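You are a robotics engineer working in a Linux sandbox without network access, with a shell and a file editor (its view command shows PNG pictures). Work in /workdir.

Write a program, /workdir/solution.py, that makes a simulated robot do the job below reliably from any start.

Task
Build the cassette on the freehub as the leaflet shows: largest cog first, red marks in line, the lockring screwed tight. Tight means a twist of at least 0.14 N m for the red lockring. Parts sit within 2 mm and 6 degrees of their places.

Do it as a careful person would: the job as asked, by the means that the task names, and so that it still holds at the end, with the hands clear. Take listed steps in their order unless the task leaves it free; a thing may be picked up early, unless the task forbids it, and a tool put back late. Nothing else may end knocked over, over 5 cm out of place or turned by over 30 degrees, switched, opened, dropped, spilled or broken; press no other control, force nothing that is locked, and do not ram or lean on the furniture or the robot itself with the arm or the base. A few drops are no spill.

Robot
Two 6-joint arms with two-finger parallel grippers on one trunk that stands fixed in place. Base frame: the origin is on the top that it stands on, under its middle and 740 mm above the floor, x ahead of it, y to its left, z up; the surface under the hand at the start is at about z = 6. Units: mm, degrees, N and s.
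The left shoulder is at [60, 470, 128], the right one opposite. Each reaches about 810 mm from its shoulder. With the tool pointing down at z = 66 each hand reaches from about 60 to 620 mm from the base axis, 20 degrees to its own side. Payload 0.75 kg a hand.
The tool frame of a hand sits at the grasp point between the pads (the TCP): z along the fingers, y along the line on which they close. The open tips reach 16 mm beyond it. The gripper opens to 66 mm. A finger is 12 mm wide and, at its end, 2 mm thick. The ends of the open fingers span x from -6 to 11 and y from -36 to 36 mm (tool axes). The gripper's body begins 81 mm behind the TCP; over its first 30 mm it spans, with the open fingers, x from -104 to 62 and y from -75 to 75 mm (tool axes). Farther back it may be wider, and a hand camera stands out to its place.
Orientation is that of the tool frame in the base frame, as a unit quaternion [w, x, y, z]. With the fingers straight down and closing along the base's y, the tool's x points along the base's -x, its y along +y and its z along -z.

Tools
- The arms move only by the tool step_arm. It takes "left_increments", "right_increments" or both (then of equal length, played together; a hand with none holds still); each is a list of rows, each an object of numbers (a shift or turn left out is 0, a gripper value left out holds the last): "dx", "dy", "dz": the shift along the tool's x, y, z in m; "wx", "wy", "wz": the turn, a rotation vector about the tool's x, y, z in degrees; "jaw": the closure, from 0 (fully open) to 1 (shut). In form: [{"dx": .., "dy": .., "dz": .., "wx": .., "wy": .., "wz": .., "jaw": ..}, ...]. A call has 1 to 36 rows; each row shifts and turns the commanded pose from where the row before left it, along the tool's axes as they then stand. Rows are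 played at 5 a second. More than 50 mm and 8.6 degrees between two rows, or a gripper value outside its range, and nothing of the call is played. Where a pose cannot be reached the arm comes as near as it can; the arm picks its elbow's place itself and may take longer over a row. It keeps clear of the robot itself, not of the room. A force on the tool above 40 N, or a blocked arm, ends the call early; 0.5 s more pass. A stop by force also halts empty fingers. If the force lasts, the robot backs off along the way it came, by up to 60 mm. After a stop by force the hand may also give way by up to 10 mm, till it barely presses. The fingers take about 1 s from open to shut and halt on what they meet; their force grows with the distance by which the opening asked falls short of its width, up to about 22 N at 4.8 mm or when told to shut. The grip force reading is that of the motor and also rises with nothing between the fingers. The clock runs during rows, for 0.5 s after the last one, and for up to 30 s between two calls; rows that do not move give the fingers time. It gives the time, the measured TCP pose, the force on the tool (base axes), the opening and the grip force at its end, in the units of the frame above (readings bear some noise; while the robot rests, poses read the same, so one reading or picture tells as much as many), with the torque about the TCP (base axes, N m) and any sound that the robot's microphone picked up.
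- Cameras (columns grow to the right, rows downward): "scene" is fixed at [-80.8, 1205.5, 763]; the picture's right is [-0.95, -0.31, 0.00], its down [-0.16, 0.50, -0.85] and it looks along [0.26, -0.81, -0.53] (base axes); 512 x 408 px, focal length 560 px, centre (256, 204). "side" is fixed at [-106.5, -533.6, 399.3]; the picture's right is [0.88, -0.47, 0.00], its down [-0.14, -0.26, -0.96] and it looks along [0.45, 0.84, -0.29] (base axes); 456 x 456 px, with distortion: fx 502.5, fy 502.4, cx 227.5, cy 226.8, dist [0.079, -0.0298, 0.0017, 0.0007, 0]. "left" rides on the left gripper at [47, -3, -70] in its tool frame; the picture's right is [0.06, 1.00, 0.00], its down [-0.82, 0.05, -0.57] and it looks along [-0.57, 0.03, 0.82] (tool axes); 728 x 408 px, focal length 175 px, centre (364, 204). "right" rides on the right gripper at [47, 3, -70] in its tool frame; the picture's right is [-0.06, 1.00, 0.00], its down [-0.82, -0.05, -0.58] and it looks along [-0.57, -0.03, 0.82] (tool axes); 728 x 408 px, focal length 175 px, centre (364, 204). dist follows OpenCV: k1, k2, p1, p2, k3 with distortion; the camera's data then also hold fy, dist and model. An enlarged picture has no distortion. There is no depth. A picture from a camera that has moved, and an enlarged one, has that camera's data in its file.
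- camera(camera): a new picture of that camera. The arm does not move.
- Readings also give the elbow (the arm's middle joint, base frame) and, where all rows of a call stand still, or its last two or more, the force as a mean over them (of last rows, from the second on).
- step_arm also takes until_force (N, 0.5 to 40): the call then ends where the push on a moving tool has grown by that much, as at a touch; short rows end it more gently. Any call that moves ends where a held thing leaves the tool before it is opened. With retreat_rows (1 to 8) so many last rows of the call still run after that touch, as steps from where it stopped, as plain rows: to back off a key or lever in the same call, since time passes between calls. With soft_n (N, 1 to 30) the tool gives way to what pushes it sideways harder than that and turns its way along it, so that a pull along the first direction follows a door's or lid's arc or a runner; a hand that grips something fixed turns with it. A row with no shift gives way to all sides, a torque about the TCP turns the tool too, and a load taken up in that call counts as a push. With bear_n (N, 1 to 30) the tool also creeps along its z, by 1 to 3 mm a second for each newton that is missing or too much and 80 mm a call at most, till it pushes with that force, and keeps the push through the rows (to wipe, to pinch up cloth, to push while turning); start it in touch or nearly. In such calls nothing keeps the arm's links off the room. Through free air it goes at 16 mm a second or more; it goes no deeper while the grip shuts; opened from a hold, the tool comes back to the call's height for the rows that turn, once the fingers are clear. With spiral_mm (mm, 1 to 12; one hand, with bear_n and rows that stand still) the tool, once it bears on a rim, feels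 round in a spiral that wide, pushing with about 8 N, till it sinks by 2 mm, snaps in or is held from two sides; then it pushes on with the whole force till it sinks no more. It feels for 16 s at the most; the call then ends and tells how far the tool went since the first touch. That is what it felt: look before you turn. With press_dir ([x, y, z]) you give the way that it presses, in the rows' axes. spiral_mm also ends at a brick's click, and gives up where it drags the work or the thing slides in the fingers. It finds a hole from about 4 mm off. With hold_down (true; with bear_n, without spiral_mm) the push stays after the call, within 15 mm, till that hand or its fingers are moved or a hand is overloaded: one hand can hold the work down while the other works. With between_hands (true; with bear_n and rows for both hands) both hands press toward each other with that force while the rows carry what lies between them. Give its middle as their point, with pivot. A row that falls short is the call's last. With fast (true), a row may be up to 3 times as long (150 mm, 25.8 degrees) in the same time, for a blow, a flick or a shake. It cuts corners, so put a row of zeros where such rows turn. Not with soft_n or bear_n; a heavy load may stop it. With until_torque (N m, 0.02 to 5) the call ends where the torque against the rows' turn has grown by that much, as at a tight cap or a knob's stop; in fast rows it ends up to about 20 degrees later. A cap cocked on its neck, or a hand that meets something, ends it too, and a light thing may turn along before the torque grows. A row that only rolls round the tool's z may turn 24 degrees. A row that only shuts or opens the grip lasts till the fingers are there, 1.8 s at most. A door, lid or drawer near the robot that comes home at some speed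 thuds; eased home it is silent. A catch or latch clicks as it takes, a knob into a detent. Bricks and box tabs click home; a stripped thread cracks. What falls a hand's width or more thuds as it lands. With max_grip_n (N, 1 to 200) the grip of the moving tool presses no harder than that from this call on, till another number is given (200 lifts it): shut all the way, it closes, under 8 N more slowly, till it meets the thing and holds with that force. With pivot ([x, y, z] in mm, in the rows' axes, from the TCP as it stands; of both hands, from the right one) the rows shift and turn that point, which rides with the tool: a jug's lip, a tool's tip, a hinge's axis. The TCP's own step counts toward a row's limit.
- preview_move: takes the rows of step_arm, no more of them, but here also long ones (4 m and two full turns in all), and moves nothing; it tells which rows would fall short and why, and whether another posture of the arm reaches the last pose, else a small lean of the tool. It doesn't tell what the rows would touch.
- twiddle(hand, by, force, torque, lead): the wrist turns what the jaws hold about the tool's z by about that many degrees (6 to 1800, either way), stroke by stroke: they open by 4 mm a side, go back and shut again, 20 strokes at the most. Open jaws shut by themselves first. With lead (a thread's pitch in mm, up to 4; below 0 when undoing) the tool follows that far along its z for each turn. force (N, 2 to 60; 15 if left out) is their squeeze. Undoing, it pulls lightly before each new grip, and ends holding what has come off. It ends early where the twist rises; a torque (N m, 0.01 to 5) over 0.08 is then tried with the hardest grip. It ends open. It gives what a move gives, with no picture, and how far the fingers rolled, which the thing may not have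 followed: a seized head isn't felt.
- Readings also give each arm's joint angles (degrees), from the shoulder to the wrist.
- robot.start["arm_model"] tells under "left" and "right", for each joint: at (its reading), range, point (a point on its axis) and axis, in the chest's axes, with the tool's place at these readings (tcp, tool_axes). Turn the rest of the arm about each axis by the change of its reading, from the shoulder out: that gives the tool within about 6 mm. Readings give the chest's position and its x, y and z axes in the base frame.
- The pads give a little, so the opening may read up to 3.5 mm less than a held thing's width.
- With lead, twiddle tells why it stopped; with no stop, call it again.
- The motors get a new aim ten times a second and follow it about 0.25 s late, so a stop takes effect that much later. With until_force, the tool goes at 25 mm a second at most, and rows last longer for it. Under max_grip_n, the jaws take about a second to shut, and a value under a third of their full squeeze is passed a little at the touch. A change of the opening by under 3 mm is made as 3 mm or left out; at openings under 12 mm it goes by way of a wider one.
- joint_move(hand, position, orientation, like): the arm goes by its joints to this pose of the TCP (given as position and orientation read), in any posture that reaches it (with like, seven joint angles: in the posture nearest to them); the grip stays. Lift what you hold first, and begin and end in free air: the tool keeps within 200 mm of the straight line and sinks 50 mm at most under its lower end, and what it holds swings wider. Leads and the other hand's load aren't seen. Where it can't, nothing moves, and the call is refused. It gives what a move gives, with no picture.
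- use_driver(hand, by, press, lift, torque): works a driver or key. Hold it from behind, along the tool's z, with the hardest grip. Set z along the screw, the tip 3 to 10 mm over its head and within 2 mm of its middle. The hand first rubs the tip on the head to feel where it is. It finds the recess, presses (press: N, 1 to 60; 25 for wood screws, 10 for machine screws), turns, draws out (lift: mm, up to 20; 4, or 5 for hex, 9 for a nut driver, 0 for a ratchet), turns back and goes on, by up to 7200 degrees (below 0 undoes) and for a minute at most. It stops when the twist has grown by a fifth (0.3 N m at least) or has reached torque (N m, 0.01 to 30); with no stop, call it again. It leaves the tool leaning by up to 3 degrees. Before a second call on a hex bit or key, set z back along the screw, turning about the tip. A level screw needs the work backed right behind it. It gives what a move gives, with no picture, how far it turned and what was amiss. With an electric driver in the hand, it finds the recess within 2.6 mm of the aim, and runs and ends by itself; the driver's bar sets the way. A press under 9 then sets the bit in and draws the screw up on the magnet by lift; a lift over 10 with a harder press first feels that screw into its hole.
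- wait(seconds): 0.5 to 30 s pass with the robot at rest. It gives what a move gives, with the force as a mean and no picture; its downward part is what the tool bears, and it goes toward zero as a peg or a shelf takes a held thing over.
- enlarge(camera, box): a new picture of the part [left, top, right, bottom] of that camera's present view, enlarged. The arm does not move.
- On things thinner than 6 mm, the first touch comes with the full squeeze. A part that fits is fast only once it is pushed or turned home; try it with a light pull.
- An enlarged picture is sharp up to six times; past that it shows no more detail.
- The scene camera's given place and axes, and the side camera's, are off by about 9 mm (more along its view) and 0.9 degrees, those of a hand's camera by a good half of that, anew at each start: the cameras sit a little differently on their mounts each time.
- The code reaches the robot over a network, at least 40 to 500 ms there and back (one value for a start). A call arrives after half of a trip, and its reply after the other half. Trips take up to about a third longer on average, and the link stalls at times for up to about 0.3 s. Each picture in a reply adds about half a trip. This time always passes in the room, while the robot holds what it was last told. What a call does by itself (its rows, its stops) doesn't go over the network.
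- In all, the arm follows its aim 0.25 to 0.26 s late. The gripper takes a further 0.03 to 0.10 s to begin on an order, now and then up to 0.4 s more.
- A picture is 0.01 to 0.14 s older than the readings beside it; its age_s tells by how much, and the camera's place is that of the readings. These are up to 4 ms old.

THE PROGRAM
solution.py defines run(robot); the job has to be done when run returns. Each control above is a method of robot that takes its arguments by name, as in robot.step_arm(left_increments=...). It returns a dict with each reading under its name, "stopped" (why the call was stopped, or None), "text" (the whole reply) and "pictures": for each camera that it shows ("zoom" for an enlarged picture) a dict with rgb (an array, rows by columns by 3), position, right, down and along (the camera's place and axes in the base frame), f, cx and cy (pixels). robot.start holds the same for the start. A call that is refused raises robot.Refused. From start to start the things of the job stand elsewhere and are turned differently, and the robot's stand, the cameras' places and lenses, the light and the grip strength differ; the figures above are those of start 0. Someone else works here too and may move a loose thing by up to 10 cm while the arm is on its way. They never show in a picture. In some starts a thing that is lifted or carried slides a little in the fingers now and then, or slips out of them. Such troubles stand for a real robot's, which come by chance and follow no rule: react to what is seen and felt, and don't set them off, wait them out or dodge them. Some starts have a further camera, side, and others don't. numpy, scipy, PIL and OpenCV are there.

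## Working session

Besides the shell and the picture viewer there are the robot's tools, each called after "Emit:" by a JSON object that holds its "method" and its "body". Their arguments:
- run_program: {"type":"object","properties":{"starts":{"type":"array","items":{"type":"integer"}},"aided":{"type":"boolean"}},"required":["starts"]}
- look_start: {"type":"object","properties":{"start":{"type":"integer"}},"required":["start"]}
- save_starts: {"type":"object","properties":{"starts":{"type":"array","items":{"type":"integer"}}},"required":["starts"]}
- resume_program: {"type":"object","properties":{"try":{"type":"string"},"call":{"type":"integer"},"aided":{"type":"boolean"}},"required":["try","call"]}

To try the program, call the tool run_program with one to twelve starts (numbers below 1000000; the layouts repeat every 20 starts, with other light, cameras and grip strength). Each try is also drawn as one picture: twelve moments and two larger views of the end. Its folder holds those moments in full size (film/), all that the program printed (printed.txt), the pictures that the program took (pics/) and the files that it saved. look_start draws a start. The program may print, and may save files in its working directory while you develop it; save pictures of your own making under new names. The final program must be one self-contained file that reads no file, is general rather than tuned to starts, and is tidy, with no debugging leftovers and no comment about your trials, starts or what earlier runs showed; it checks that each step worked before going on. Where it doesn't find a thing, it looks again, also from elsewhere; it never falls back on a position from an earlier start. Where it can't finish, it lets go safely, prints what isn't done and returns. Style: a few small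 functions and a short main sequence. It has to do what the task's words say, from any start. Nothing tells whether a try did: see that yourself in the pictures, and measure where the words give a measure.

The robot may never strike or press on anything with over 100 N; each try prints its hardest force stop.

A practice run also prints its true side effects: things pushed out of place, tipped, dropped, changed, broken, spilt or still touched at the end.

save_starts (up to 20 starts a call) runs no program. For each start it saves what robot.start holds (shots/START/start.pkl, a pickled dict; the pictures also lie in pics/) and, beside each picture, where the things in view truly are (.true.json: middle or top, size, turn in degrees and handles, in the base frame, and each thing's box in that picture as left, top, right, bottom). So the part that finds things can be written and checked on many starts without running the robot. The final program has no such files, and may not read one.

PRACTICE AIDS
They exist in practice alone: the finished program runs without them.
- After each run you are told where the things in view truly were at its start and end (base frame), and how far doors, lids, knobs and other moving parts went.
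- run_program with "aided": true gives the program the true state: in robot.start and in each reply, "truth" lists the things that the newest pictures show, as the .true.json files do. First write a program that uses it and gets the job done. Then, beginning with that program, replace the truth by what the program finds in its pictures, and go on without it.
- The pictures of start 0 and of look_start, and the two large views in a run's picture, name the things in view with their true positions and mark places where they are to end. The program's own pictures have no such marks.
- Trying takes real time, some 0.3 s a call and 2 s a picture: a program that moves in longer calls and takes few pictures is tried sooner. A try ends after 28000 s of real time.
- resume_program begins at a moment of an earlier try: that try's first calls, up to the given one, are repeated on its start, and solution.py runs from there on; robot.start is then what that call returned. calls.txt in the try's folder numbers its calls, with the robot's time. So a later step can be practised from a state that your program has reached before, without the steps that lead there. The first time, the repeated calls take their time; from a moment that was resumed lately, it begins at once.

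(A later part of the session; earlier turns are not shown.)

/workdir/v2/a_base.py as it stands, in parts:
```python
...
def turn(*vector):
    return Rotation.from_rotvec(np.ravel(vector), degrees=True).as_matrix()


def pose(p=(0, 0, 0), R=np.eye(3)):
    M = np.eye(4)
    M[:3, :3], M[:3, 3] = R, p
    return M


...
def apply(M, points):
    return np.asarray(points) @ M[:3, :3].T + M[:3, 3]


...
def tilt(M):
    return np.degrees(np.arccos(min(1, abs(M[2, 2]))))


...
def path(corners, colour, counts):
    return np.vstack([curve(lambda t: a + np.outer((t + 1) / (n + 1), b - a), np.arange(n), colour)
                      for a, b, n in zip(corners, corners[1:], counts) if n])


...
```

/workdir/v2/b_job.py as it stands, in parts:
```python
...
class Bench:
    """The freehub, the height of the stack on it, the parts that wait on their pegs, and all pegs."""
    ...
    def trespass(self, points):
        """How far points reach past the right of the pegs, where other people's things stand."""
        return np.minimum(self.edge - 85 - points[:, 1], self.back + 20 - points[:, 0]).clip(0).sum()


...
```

View /workdir/view/g.png

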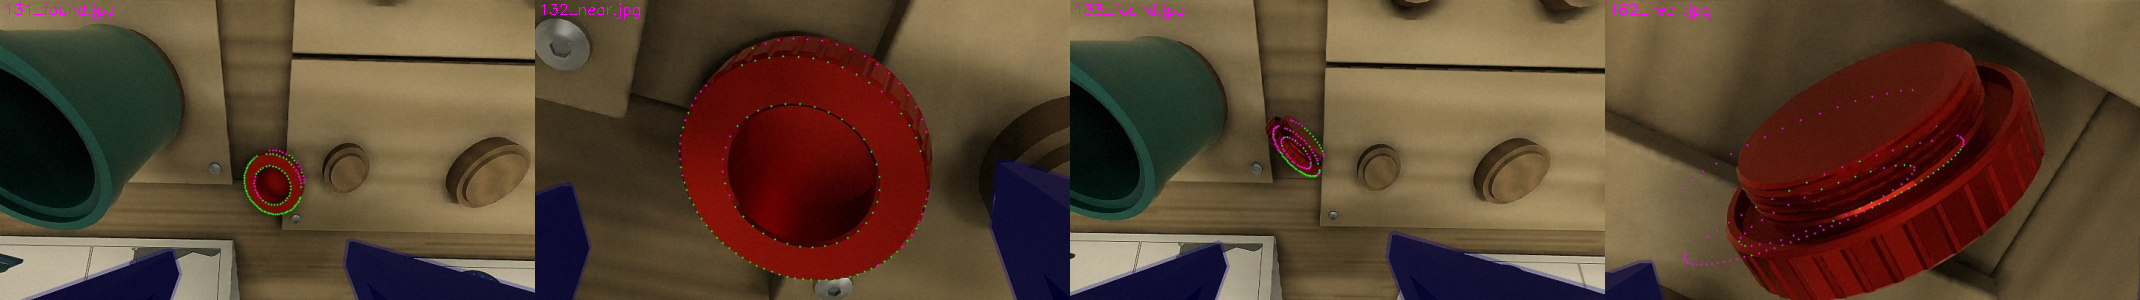

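```bash
cd /workdir && cat v2/a_base.py v2/b_job.py v2/dbg.py > /tmp/S.py; python - <<'E'
import re,glob,numpy as np,sys
sys.path.insert(0,'/tmp')
import S
def nums(l): return np.array([float(x) for x in re.findall(r'-?\d+\.\d*(?:e-?\d+)?',l)])
def P(v): return S.pose(v[:3],S.turn(v[3:6]))
for d in sorted(glob.glob('runs/04[57]_start*')+glob.glob('runs/051_*')):
    L=open(d+'/log.txt').read().split('\n')
    pegs=[nums(l[l.index('['):]) for l in L if l.startswith(' stock')]
    b=S.Bench(); b.back=max(p[0] for p in pegs); b.edge=min(p[1] for p in pegs)
    on=False;out=[]
    for l in L:
        on|=l.startswith('lockring')
        if on and l.startswith('  near') and '#' in l:
            v=nums(l); T=P(v[:6])@P(v[7:13]); t=b.trespass(S.apply(T,S.BULK))
            if t>0: out.append((v[:2].round().tolist(),round(t),round(S.tilt(T))))
    if out: print(d[5:],out)
E
sed -n '/^def grips/,/^def carry/p' v2/b_job.py | grep -n "" | sed -n '38,90p' | cut -c1-60 | head -5
```

```text
045_start38 [([466.0, -89.0], 4, 13)]
38:
39:def in_hand(hand, part, held, pic=None):
40:    """See how a part now sits in the hand; None if it is
41:    pic = pic or hand.look(hand.tool @ held, part.radius 
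42:    W, share = pic.locate(part, hand.tool @ held, 5, (5, Traceback (most recent call last):
  File "<stdin>", line 14, in <module>
  File "<stdin>", line 5, in P
  File "/tmp/S.py", line 38, in turn
    return Rotation.from_rotvec(np.ravel(vector), degrees=True).as_matrix()
           ~~~~~~~~~~~~~~~~~~~~^^^^^^^^^^^^^^^^^^^^^^^^^^^^^^^^
  File "scipy/spatial/transform/_rotation.pyx", line 1280, in scipy.spatial.transform._rotation.Rotation.from_rotvec
ValueError: Expected `rot_vec` to have shape (3,) or (N, 3), got (2,)
```

```bash
cd /workdir && wc -l v2/a_base.py v2/b_job.py && cat v2/a_base.py
```

```text
  462 v2/a_base.py
  524 v2/b_job.py
  986 total
"""Build the cassette on the freehub: shim, cogs and spacers in turn, then the lockring."""
from collections import namedtuple

import cv2
import numpy as np
from numpy.linalg import inv, norm
from scipy.spatial.transform import Rotation

# The hand, in its own frame: the edges of a finger's end, and the middle between the two ends.
DOWN = np.diag([-1.0, 1.0, -1.0])
FINGER = np.array([[14.4, 12.6, -7.7], [9.39, 1.5, 17.3], [9.4, 0, 17.2], [-0.54, 0, 17.05], [-9.5, 2.5, -8.0]])
TIP = np.array([4.4, 0, 17.1])
# Degrees by which each joint's aim must lead it to bear the arm's weight and to overcome its friction,
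# and how both grow with the joint's lever, in mm of the hand's height a degree.
PLAY = np.array([[-0.05, 0.62, -0.75, -0.05, -0.2, 0], [0.08, 0, 0.27, 0.15, 0.12, 0.05]])
LOAD = np.array([[0, -0.165, 0.21, 0, 0, 0], [0, 0.083, 0, 0, 0, 0]])
# Outward, sideways and upward: the pull in N under which the arm creeps, and its stiffness in N a mm.
CREEP, STIFFNESS = np.array([[6, 1.3, 2], [9, 6, 6]])
# A tooth's flank: its phase in degrees from the tip, and its height over the pitch circle.
TOOTH = ([0, 43, 49, 56, 64, 71, 79, 86, 94, 109, 131, 154, 180],
         [2, 2, 1.55, 0.91, 0.1, -0.59, -1.31, -1.82, -2.24, -2.79, -3.26, -3.54, -3.64])
# Weights of red, green and blue that tell each kind of surface from what lies round it; steel may look darker too.
BRIGHT, STEEL, RED, BLUE, GOLD, DARK = np.array(
    [[.3, .3, .4, 0], [-.3, 0, 1.3, 1], [1, -.8, -.2, 0], [-.7, 0, .7, 0], [.4, .6, -1.2, 0], [-.8, -.2, 0, 0]])
# The freehub: height of its top rim, and from there the face of its foot and the seat of the first part.
TOP, FOOT, SEAT = 71.8, -67.6, -38.1
BORE = 16.3
ROUND = np.arange(0, 360, 10)


class Failure(Exception):
    """The job can't go on."""


# Poses are 4 x 4 matrices, in mm; angles are in degrees.

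def turn(*vector):
    return Rotation.from_rotvec(np.ravel(vector), degrees=True).as_matrix()


def pose(p=(0, 0, 0), R=np.eye(3)):
    M = np.eye(4)
    M[:3, :3], M[:3, 3] = R, p
    return M


def spin(*vector):
    return pose(R=turn(*vector))


def apply(M, points):
    return np.asarray(points) @ M[:3, :3].T + M[:3, 3]


def offset(A, B):
    """The shift and the turn that take pose B to pose A."""
    return np.r_[A[:3, 3] - B[:3, 3], Rotation.from_matrix(A[:3, :3] @ B[:3, :3].T).as_rotvec(degrees=True)]


def moved(M, shift, rotation=(0, 0, 0)):
    return pose(M[:3, 3] + shift, turn(rotation) @ M[:3, :3])


def apart(A, B):
    """How far two poses are from each other, as seen from above."""
    return norm((A - B)[:2, 3])


def bearing(v):
    return np.degrees(np.arctan2(v[1], v[0]))


def tilt(M):
    return np.degrees(np.arccos(min(1, abs(M[2, 2]))))


def polar(r, a, z=0):
    return np.c_[r * np.cos(np.radians(a)), r * np.sin(np.radians(a)), z + 0 * np.asarray(a)]


# An outline tells, for an eye in the thing's frame, rows of [point, direction of the edge, colour on its left].

def curve(f, t, colour):
    return np.c_[f(t), f(t + 0.5) - f(t - 0.5), np.tile(colour, (len(t), 1))]


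def arc(r, z, colour, middle=0, half=180, n=60):
    return curve(lambda a: polar(r, a, z), middle + half * (2 * np.arange(n) + 1 - n) / n, colour)


def path(corners, colour, counts):
    return np.vstack([curve(lambda t: a + np.outer((t + 1) / (n + 1), b - a), np.arange(n), colour)
                      for a, b, n in zip(corners, corners[1:], counts) if n])


def wall(r, height, colour, eye, bore=False):
    edge = arc(r, 0, colour, n=72)
    facing = ((eye - edge[:, :3])[:, :2] * edge[:, :2]).sum(1) > 0
    edge[facing != bore, 2] = -height
    return edge


def hub_outline(eye):
    """The freehub's frame lies in the middle of its top rim; the red arrow on its foot is on its -x."""
    near, arrow = bearing(eye), np.array([[-31, 0], [-41.5, 5], [-41.5, -5], [-31, 0]])
    return np.vstack([arc(6.05, -6.75, -BRIGHT, n=40), arc(14.85, -6.65, BRIGHT, near + 180, 70, 30),
                      arc(14.96, -0.14, BRIGHT, near, 75, 30), arc(44.2, FOOT, BLUE, near, 120, 80),
                      path(np.c_[arrow, [FOOT + 1.8] * 4], RED, [10, 8, 10])])


def finger_outline(gap):
    right = FINGER + [0, gap / 2, 0]
    return np.vstack([path(right, DARK, [16, 0, 12, 16]), path(right[::-1] * [1, -1, 1], DARK, [16, 12, 0, 16])])


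# A part's frame lies in the middle of its top face; a cog's red mark is on its -x.
# Clarity is the share of its outline that commonly shows; each tint weighs red, green, blue and 1 to above 0 on its face.

Part = namedtuple('Part', 'name radius height outline clarity teeth tints pegged rough',
                  defaults=[1, 0, [(0, 0, 0, 1)], None, 0.12])


def cog(teeth):
    pitch = 6.35 / np.sin(np.pi / teeth)
    phases = (360 * np.arange(teeth)[:, None] + [-20, 20, 60, 75, 115, 160, 200, 245, 285, 300]).ravel()
    edge = curve(lambda t: polar(pitch + np.interp(abs((t + 180) % 360 - 180), *TOOTH), 180 + t / teeth), phases, STEEL)
    return Part(f'{teeth}-tooth cog', pitch + 1.5, 1.8, lambda eye: edge, 1, teeth)


def shim_outline(eye):
    return np.vstack([arc(21, 0, GOLD, n=72), arc(17.9, 0, -GOLD, bearing(eye), 100, 40)])


def spacer_outline(eye):
    return np.vstack([wall(21, 2.56, DARK, eye), wall(17.9, 2.56, -DARK, eye, bore=True)])


def pegged_outline(eye):
    return np.vstack([wall(21, 2.56, DARK, eye), arc(16, 0.44, -DARK, n=72)])


def lockring_outline(eye):
    near, shade = bearing(eye), np.array([.6, 0, 0, 1])
    return np.vstack([arc(19.4, -0.4, RED, near + 180, 115, 56), arc(19.4, -6, RED, near, 50, 16),
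                      arc(19, 0, shade, near, 50, 16), arc(12.3, 0, shade * [-1, 1, 1, 1], n=36)])


SHIM = Part('gold shim', 21, 1.85, shim_outline, 0.7)
SPACER = Part('spacer', 21, 2.56, spacer_outline, 0.85, tints=[(1, 0, -1, 45), (-1, 0, 1.2, 22)], pegged=pegged_outline)
LOCKRING = Part('lockring', 19.4, 12, lockring_outline, 0.85, tints=[(1, -1.8, 0, -10)], rough=0.3)
HUB_FOOT = Part('freehub', 44.2, 4.2, lambda eye: arc(44.2, 0, BLUE))


def variants(yaws=(0,), tilts=(), heights=(0,)):
    leans = [np.zeros(3)] + [t * axis for k, t in enumerate(tilts, 1) for axis in polar(1, np.arange(0, 360, 60 / k))]
    return [pose([0, 0, z], turn(lean) @ turn(0, 0, a)) for z in heights for lean in leans for a in yaws]


def tooth_turns(part):
    return np.arange(-2, 3) * 72 / part.teeth if part.teeth else (0,)


class Picture:
    """A hand camera's picture, with the pose from which it was taken."""

    def __init__(self, shot, lens):
        self.image = cv2.GaussianBlur(shot['rgb'].astype('f4'), (0, 0), 0.8)
        self.f, self.centre, self.lens = shot['f'], np.array([shot['cx'], shot['cy']]) - 0.5, lens

    def pixels(self, points):
        p = apply(inv(self.lens), points)
        return self.centre + self.f * p[..., :2] / np.maximum(p[..., 2:], 1)

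    def sample(self, u, blur=0):
        image = cv2.GaussianBlur(self.image, (0, 0), blur) if blur > 0.5 else self.image
        return cv2.remap(image, *np.moveaxis(u.astype('f4'), -1, 0), cv2.INTER_LINEAR, borderValue=(np.nan,) * 3)

    def hide(self, *clouds):
        """Blank out what some points enclose; a second cloud leaves a hole."""
        hulls = [cv2.convexHull(np.int32(self.pixels(points))) for points in clouds]
        cv2.fillPoly(self.image, hulls, (np.nan,) * 3)
        cv2.polylines(self.image, hulls, True, (np.nan,) * 3, 7)

    def search(self, outline, W, span, variants=(np.eye(4),), step=0.5):
        """The variants of pose W, each shifted in W's plane to where its outline meets the most contrast; best first."""
        eye = apply(inv(W), self.lens[:3, 3])
        flat = lambda p: (p[..., :2] - eye[:2]) * eye[2] / (eye[2] - p[..., 2:]) / step
        edges = [outline(apply(inv(V), eye)) for V in variants]
        spots = [flat(apply(V, edge[:, :3])) - flat(np.zeros(3)) for V, edge in zip(variants, edges)]
        half, room = int(min(np.abs(spots).max(), 100 / step)) + 2, int(span / step)
        g = np.arange(-half - room, half + room + 1) * step
        grid = apply(W, np.stack(np.meshgrid(g, g, [0]), -1)[:, :, 0])
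        top = self.sample(self.pixels(grid), 0.6 * step * self.f / norm(eye))
        slope = np.nan_to_num(np.gradient(top, axis=1) + 1j * np.gradient(top, axis=0))
        slope /= norm(slope, axis=2, keepdims=True) + 8
        slope = np.dstack([slope, (slope ** 2).sum(2)]).astype('c8')
        matches = []
        for V, edge, spot in zip(variants, edges, spots):
            along = flat(apply(V, edge[:, :3] + 0.01 * edge[:, 3:6])) - flat(np.zeros(3)) - spot
            left = along @ [[1j], [-1]] * np.sign(eye[2]) / norm(along, axis=1, keepdims=True)
            kernel = np.zeros((2 * half + 1, 2 * half + 1, 4), 'c8')
            cells = np.int32(spot.T[::-1].clip(-half, half) + half + 0.5)
            np.add.at(kernel, tuple(cells), left ** [1, 1, 1, 2] * edge[:, 6:] / len(edge))
            score = sum(cv2.matchTemplate(f(slope), f(kernel), cv2.TM_CCORR) for f in (np.real, np.imag))
            shift = (np.array(cv2.minMaxLoc(score)[3]) - room) * step * (1 - V[2, 3] / eye[2])
            matches.append((score.max(), W @ moved(V, [*shift, 0])))
        return [M for _, M in sorted(matches, key=lambda match: -match[0])]

    def edges(self, edge, W, reach):
        """Where an outline is drawn, its normals, and how far along them the picture's own edges lie."""
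        u = self.pixels(apply(W, edge[:, :3]))
        along = self.pixels(apply(W, edge[:, :3] + 0.01 * edge[:, 3:6])) - u
        n = along[:, ::-1] * [-1, 1] / (norm(along, axis=1, keepdims=True) + 1e-12)
        s = np.arange(-reach - 1, reach + 1.01, 0.5)
        v = self.sample(u[:, None] + s[:, None] * n[:, None])
        drop = v[:, :-2] - v[:, 2:]
        seen = np.isfinite(drop).all((1, 2))
        d = np.nan_to_num((drop * edge[:, None, 6:9]).sum(-1))
        d = np.maximum(d, -d * edge[:, 9:])
        i, k = np.arange(len(d)), d[:, 1:-1].argmax(1) + 1
        a, b, c = d[i, k - 1], d[i, k], d[i, k + 1]
        at = s[k + 1] + np.clip(0.25 * (a - c) / np.minimum(a - 2 * b + c, -1e-6), -0.25, 0.25)
        return u, n, at, seen, seen & (b > 2.5), np.sign(np.nan_to_num(drop[i, k]).sum(1))

    def fit(self, outline, W, spread=(3, 3, 3, 3, 3, 3), reach=1.5, rough=0.12):
        """Refine a pose, and the glow of bright over dark, on the edges; also gives the share of them that fit."""
        scale, x = self.f / norm(W[:3, 3] - self.lens[:3, 3]), np.zeros(7)
        placed, stiff = lambda x: W @ pose(x[:3], turn(x[3:6])), np.diag(1 / np.r_[spread, 0.5] ** 2)
        for r in np.geomspace(max(reach * scale, 2), max(1.8 * rough * scale, 2), 6):
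            edge = outline(apply(inv(placed(x)), self.lens[:3, 3]))
            u, n, at, seen, found, glow = self.edges(edge, placed(x), r)
            error = lambda x: (((self.pixels(apply(placed(x), edge[:, :3])) - u) * n).sum(1) - at + glow * x[6]) * found
            for _ in range(4):
                e = error(x)
                J = np.stack([(error(x + d) - e) / 1e-3 for d in np.eye(7) * 1e-3], 1)
                weighed = J.T / (1 + (e / (0.2 * r)) ** 2) ** 2 / (0.4 * r) ** 2
                x = x - np.linalg.solve(weighed @ J + stiff, weighed @ e + stiff @ x)
        good = found & (abs(error(x)) < max(0.7, rough * scale))
        return placed(x), good.sum() / max(seen.sum(), 0.5 * len(edge))

    def locate(self, part, W, span, tilts=(), heights=(0,), step=0.5):
        """A part's pose within some span of pose W, and how well it fits: about 1 where it is plainly seen."""
        guesses, spread = variants(tooth_turns(part), tilts, heights), (3, 3, 6 * step, 4, 4, 3 if part.teeth else 0.1)
        outlines = [part.outline, part.pegged] if part.pegged and W[2, 3] < 35 else [part.outline]
        fits = [(*self.fit(outline, guess, spread, 3 * step, part.rough), outline) for outline in outlines
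                for guess in self.search(outline, W, span, guesses, step)[:1 + len(guesses) // 15]]
        W, _, outline = max(fits, key=lambda found: found[1])
        W, share = self.fit(outline, W, spread, 3 * step, part.rough)
        colours = self.sample(self.pixels(apply(W, polar(part.radius - 1.7, ROUND)))[None])[0]
        face = np.min([colours @ tint[:3] + tint[3] for tint in part.tints], 0)
        if (face < 0).sum() > (face > 0).sum():
            return W, 0
        if part.teeth:
            turns = 360 * np.arange(part.teeth) / part.teeth
            points = np.stack([polar(r, 180 + turns) for r in (19, 20, 21)])
            redness = np.nan_to_num(self.sample(self.pixels(apply(W, points))) @ RED[:3]).mean(0)
            W = W @ spin(0, 0, turns[redness.argmax()] * (redness.max() > 45))
        return W, share / part.clarity


def lens_pose(shot):
    axes = np.stack([shot['right'], shot['down'], shot['along']], 1)
    return pose(shot['position'], Rotation.from_matrix(axes).as_matrix())


class Hand:
    """One arm. `aim` is its commanded pose, `read` its measured one, and `tool` that with its lean put right."""

    def __init__(self, robot, side, reach=565):
        self.robot, self.side, self.model = robot, side, robot.start['arm_model'][side]
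        self.shoulder = np.add(robot.start['chest position'], self.model['point'][1])
        self.note(robot.start)
        self.aim, self.lean, self.reach, self.back, self.shut = self.read, np.eye(3), reach, np.inf, False
        self.camera = inv(self.read) @ lens_pose(robot.start['pictures'][side])

    def note(self, reply):
        w, x, y, z = reply[self.side + '_orientation']
        self.read = pose(reply[self.side + '_position'], Rotation.from_quat([x, y, z, w]).as_matrix())
        self.gap, self.joints = reply[self.side + '_finger_gap'], reply[self.side + '_joint angles']
        self.force = np.array(reply[self.side + '_wrist_force'])
        self.twist = -self.read[:3, 2] @ reply[self.side + '_wrist_torque']
        return reply

    @property
    def tool(self):
        return pose(self.read[:3, 3], self.lean @ self.read[:3, :3])

    def level(self, W):
        """Correct the hand's lean by a thing that is known to stand level, and give that thing's pose anew."""
        before = self.tool
        self.lean = turn(np.degrees(np.cross(W[:3, 2], [0, 0, 1]))) @ self.lean
        return self.tool @ inv(before) @ W

    def within_reach(self, goal, axis=None):
        """Slant a pose, then draw it back, until the wrist is near enough to the shoulder and short of `back`."""
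        for _ in range(150):
            wrist = goal[:3, 3] - 200 * self.lean.T @ goal[:3, 2]
            clear = wrist[0] < self.back or tilt(goal) > 33
            if clear and norm(wrist - self.shoulder) < self.reach:
                break
            about = np.cross(wrist - self.shoulder if clear else [1, 0, 0], [0, 0, 1]) if axis is None else axis
            goal = moved(goal, 0, about / norm(about)) if tilt(goal) < 44 else moved(goal, [-1, 0, 0])
        return goal

    def command(self, goal):
        goal = self.within_reach(goal)
        return pose(goal[:3, 3], self.lean.T @ goal[:3, :3])

    def row(self, d):
        steps = np.r_[d[:3] @ self.aim[:3, :3] / 1000, d[3:] @ self.aim[:3, :3]]
        return dict(zip(('dx', 'dy', 'dz', 'wx', 'wy', 'wz'), steps.tolist()))

    def rows(self, aim, step=30):
        d = offset(aim, self.aim)
        n, rows = int(max(norm(d[:3]) / step, norm(d[3:]) / 8)) + 1, []
        for _ in range(n):
            rows.append(self.row(d / n))
            self.aim = moved(self.aim, d[:3] / n, d[3:] / n)
        return rows

    def reaches(self, goal):
        rows = [self.row(offset(self.command(goal), self.aim))]
        text = self.robot.preview_move(**{self.side + '_increments': rows})['text']
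        LOG('   PREVIEW', V(goal @ TIPS), text[35:100]) if 'fall short' in text else 0
        return 'fall short' not in text

    def play(self, rows, **options):
        """Play rows; False if the robot stopped them."""
        rows = rows + [{'dx': 0.0}]
        for i in range(0, len(rows), 36):
            if self.note(self.robot.step_arm(**{self.side + '_increments': rows[i:i + 36]}, **options))['stopped']:
                self.aim = self.read
                return False
        lag = offset(self.aim, self.read)
        if norm(lag[:3]) > 45 or norm(lag[3:]) > 9:
            LOG('   LAG', self.side, lag, V(self.read), self.force)
            self.swing(self.read)
            return False
        return True

    def swing(self, aim):
        """Go to a pose by the joints. That also sets the aim anew, which the robot drops where it can't reach it."""
        x, y, z, w = Rotation.from_matrix(aim[:3, :3]).as_quat().tolist()
        try:
            reply = self.robot.joint_move(hand=self.side, position=aim[:3, 3].tolist(), orientation=[w, x, y, z], like=self.joints)
            self.aim = self.read if self.note(reply)['stopped'] else aim
        except self.robot.Refused:
            LOG('   REFUSED')
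            self.aim = self.read

    def renew_aim(self):
        """Set the aim anew if the arm, in free air, rests farther from it than weight and friction account for."""
        J = self.jacobian()
        sag, friction = PLAY + LOAD * abs(J[2])
        if (abs(np.linalg.solve(J, offset(self.aim, self.read)) - sag) - friction).max() > 2.2:
            LOG('   RENEW', self.side, offset(self.aim, self.read))
            self.swing(self.aim)

    def go(self, *goals, step=30):
        return self.play([row for goal in goals for row in self.rows(self.command(goal), step)])

    def travel(self, goal):
        """Go to a pose over the top of everything on the bench."""
        raised = lambda M: moved(M, [0, 0, max(0, 135 - M[2, 3])])
        for step in (30, 15, 10):
            if self.go(raised(self.tool), raised(goal), goal, step=step):
                return self.renew_aim()
            inward = (self.shoulder - self.read[:3, 3]) * [1, 1, 0]
            self.swing(moved(self.read, 20 * inward / norm(inward) + [0, 0, 40]))
        raise Failure(f'the way of the {self.side} hand is blocked')

    def push(self, shift, step=30, **options):
        return self.play(self.rows(moved(self.aim, shift), step), **options)

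    def lift(self, height, step=30):
        """Raise the hand by that much, however far it trails its aim."""
        goal = self.read[2, 3] + height
        return all(self.push([0, 0, goal - self.read[2, 3]], step) for _ in range(4) if goal - self.read[2, 3] > 4)

    def roll(self, angle, step, **options):
        """Turn the wrist clockwise, as seen from above."""
        n, self.aim = int(abs(angle) / step) + 1, self.aim @ spin(0, 0, angle)
        return self.play([{'wz': float(angle / n)}] * n, **options)

    def jacobian(self):
        """How the tool shifts and turns for one degree of each joint."""
        M, axes = np.eye(4), []
        for rest, now, point, axis in zip(self.model['at'], self.joints, self.model['point'], self.model['axis']):
            if any(axis):
                axes.append((M[:3, :3] @ axis, apply(M, point)))
                M = M @ pose(point, turn(np.multiply(axis, now - rest))) @ inv(pose(point))
        return np.array([np.r_[np.radians(np.cross(u, apply(M, self.model['tcp']) - p)), u] for u, p in axes]).T

    def settle(self, goal, held, within=1.2, height=1.5, tries=4):
        """Bring a frame on the hand near a pose in spite of the joints' friction, pulling each joint just enough."""
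        for k in range(tries):
            miss, J = offset(goal, self.tool @ held), self.jacobian()
            if max(norm(miss[:2]) / within, abs(miss[2]) / height, norm(miss[3:]) / 1.2) < max(1, k / 4):
                return True
            need, pull = (np.linalg.solve(J, d) for d in (offset(goal @ inv(held), self.tool), offset(self.aim, self.read)))
            sag, friction = PLAY + LOAD * abs(J[2])
            harder = np.sign(need) * (pull - sag) + np.maximum(0.7 * abs(need), 0.06)
            enough = np.sign(need) * np.clip(harder, abs(need) + friction, abs(need) + 2.5 * friction + 0.7)
            lead = J @ (sag + np.where(abs(need) < 0.06, 0.7 * (pull - sag), enough))
            if not self.play(self.rows(moved(self.read, lead[:3], lead[3:]))) or self.force[2] > 20:
                self.play(self.rows(self.read))
                break
        return False

    def ease(self, goal, held, within, height=1.0):
        """Bring it onto the pose finely: under a pull too weak to make them slip, the joints creep."""
        self.settle(goal, held, 1, height, 7)
        for _ in range(35):
            outward = turn(0, 0, bearing(self.read[:3, 3] - self.shoulder))
            miss = offset(goal, self.tool @ held)[:3] @ outward
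            if norm(miss[:2]) < within:
                return True
            pull = np.clip(miss * [30, 6, 1], -CREEP, CREEP)
            lead = outward @ ((pull + self.force @ outward) / STIFFNESS)
            if not self.play(self.rows(moved(self.aim, lead)) + [{'dx': 0.0}] * int(2 + 8 * min(1, norm(miss[:2])))):
                break
        return False

    def jaws(self, gap, **options):
        self.shut = gap == 0
        return self.play([{'jaw': float(np.clip(1 - gap / 66, 0, 1))}, {'dx': 0.0}], **options)

    def enlarged(self, box):
        return self.robot.enlarge(camera=self.side, box=[int(b) for b in box])['pictures']['zoom']

    def close_up(self, points):
        wide = Picture(self.robot.start['pictures'][self.side], self.tool @ self.camera)
        u, size = wide.pixels(points), np.array(wide.image.shape[1::-1])
        low = np.clip(u.min(0), 0, size - 40)
        return self.enlarged(np.r_[low, np.clip(u.max(0), low + 40, size)])

    def picture(self, shot):
        pic = Picture(shot, self.tool @ self.camera)
        finger = np.vstack([FINGER, FINGER[[1, 3]] + 2.6 * (FINGER[[0, 4]] - FINGER[[1, 3]])]) + [0, self.gap / 2, 0]
        for side in (1, -1):
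            pic.hide(apply(self.tool, finger * [1, side, 1]))
        return pic

    def look(self, W, radius, depth=0):
        """A picture enlarged round a disc or a cylinder, with the fingers blanked out."""
        return self.picture(self.close_up(apply(W, np.vstack([polar(radius, ROUND), polar(radius, ROUND, -depth)]))))

    def see(self, part, W, span, tilts=(), heights=(0,)):
        """Look for a part within some span of a pose; gives its pose and the share of its outline that fits."""
        return self.look(W, part.radius + span + 3).locate(part, W, span, tilts, heights, 0.5 if span < 10 else 0.8)

    def calibrate(self):
        """Find where the camera truly sits on the hand, from the open fingers."""
        outline = lambda eye: finger_outline(self.gap)
        pic = Picture(self.robot.camera(camera=self.side)['pictures'][self.side], self.camera)
        guesses = [pic.search(outline, pose([0, 0, z]), 20, step=1)[0] for z in range(-16, 17, 4)]
        fits = [pic.fit(outline, guess, (3, 3, 3, .3, .3, .3), 2) for guess in guesses]
        self.camera = inv(max(fits, key=lambda found: found[1])[0]) @ self.camera
        pic = Picture(self.close_up(apply(self.tool, outline(None)[:, :3])), self.camera)
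        fingers, share = pic.fit(outline, np.eye(4), (2, 2, 2, .4, .4, .4), 1)
        self.camera = inv(fingers) @ self.camera
        return share
```

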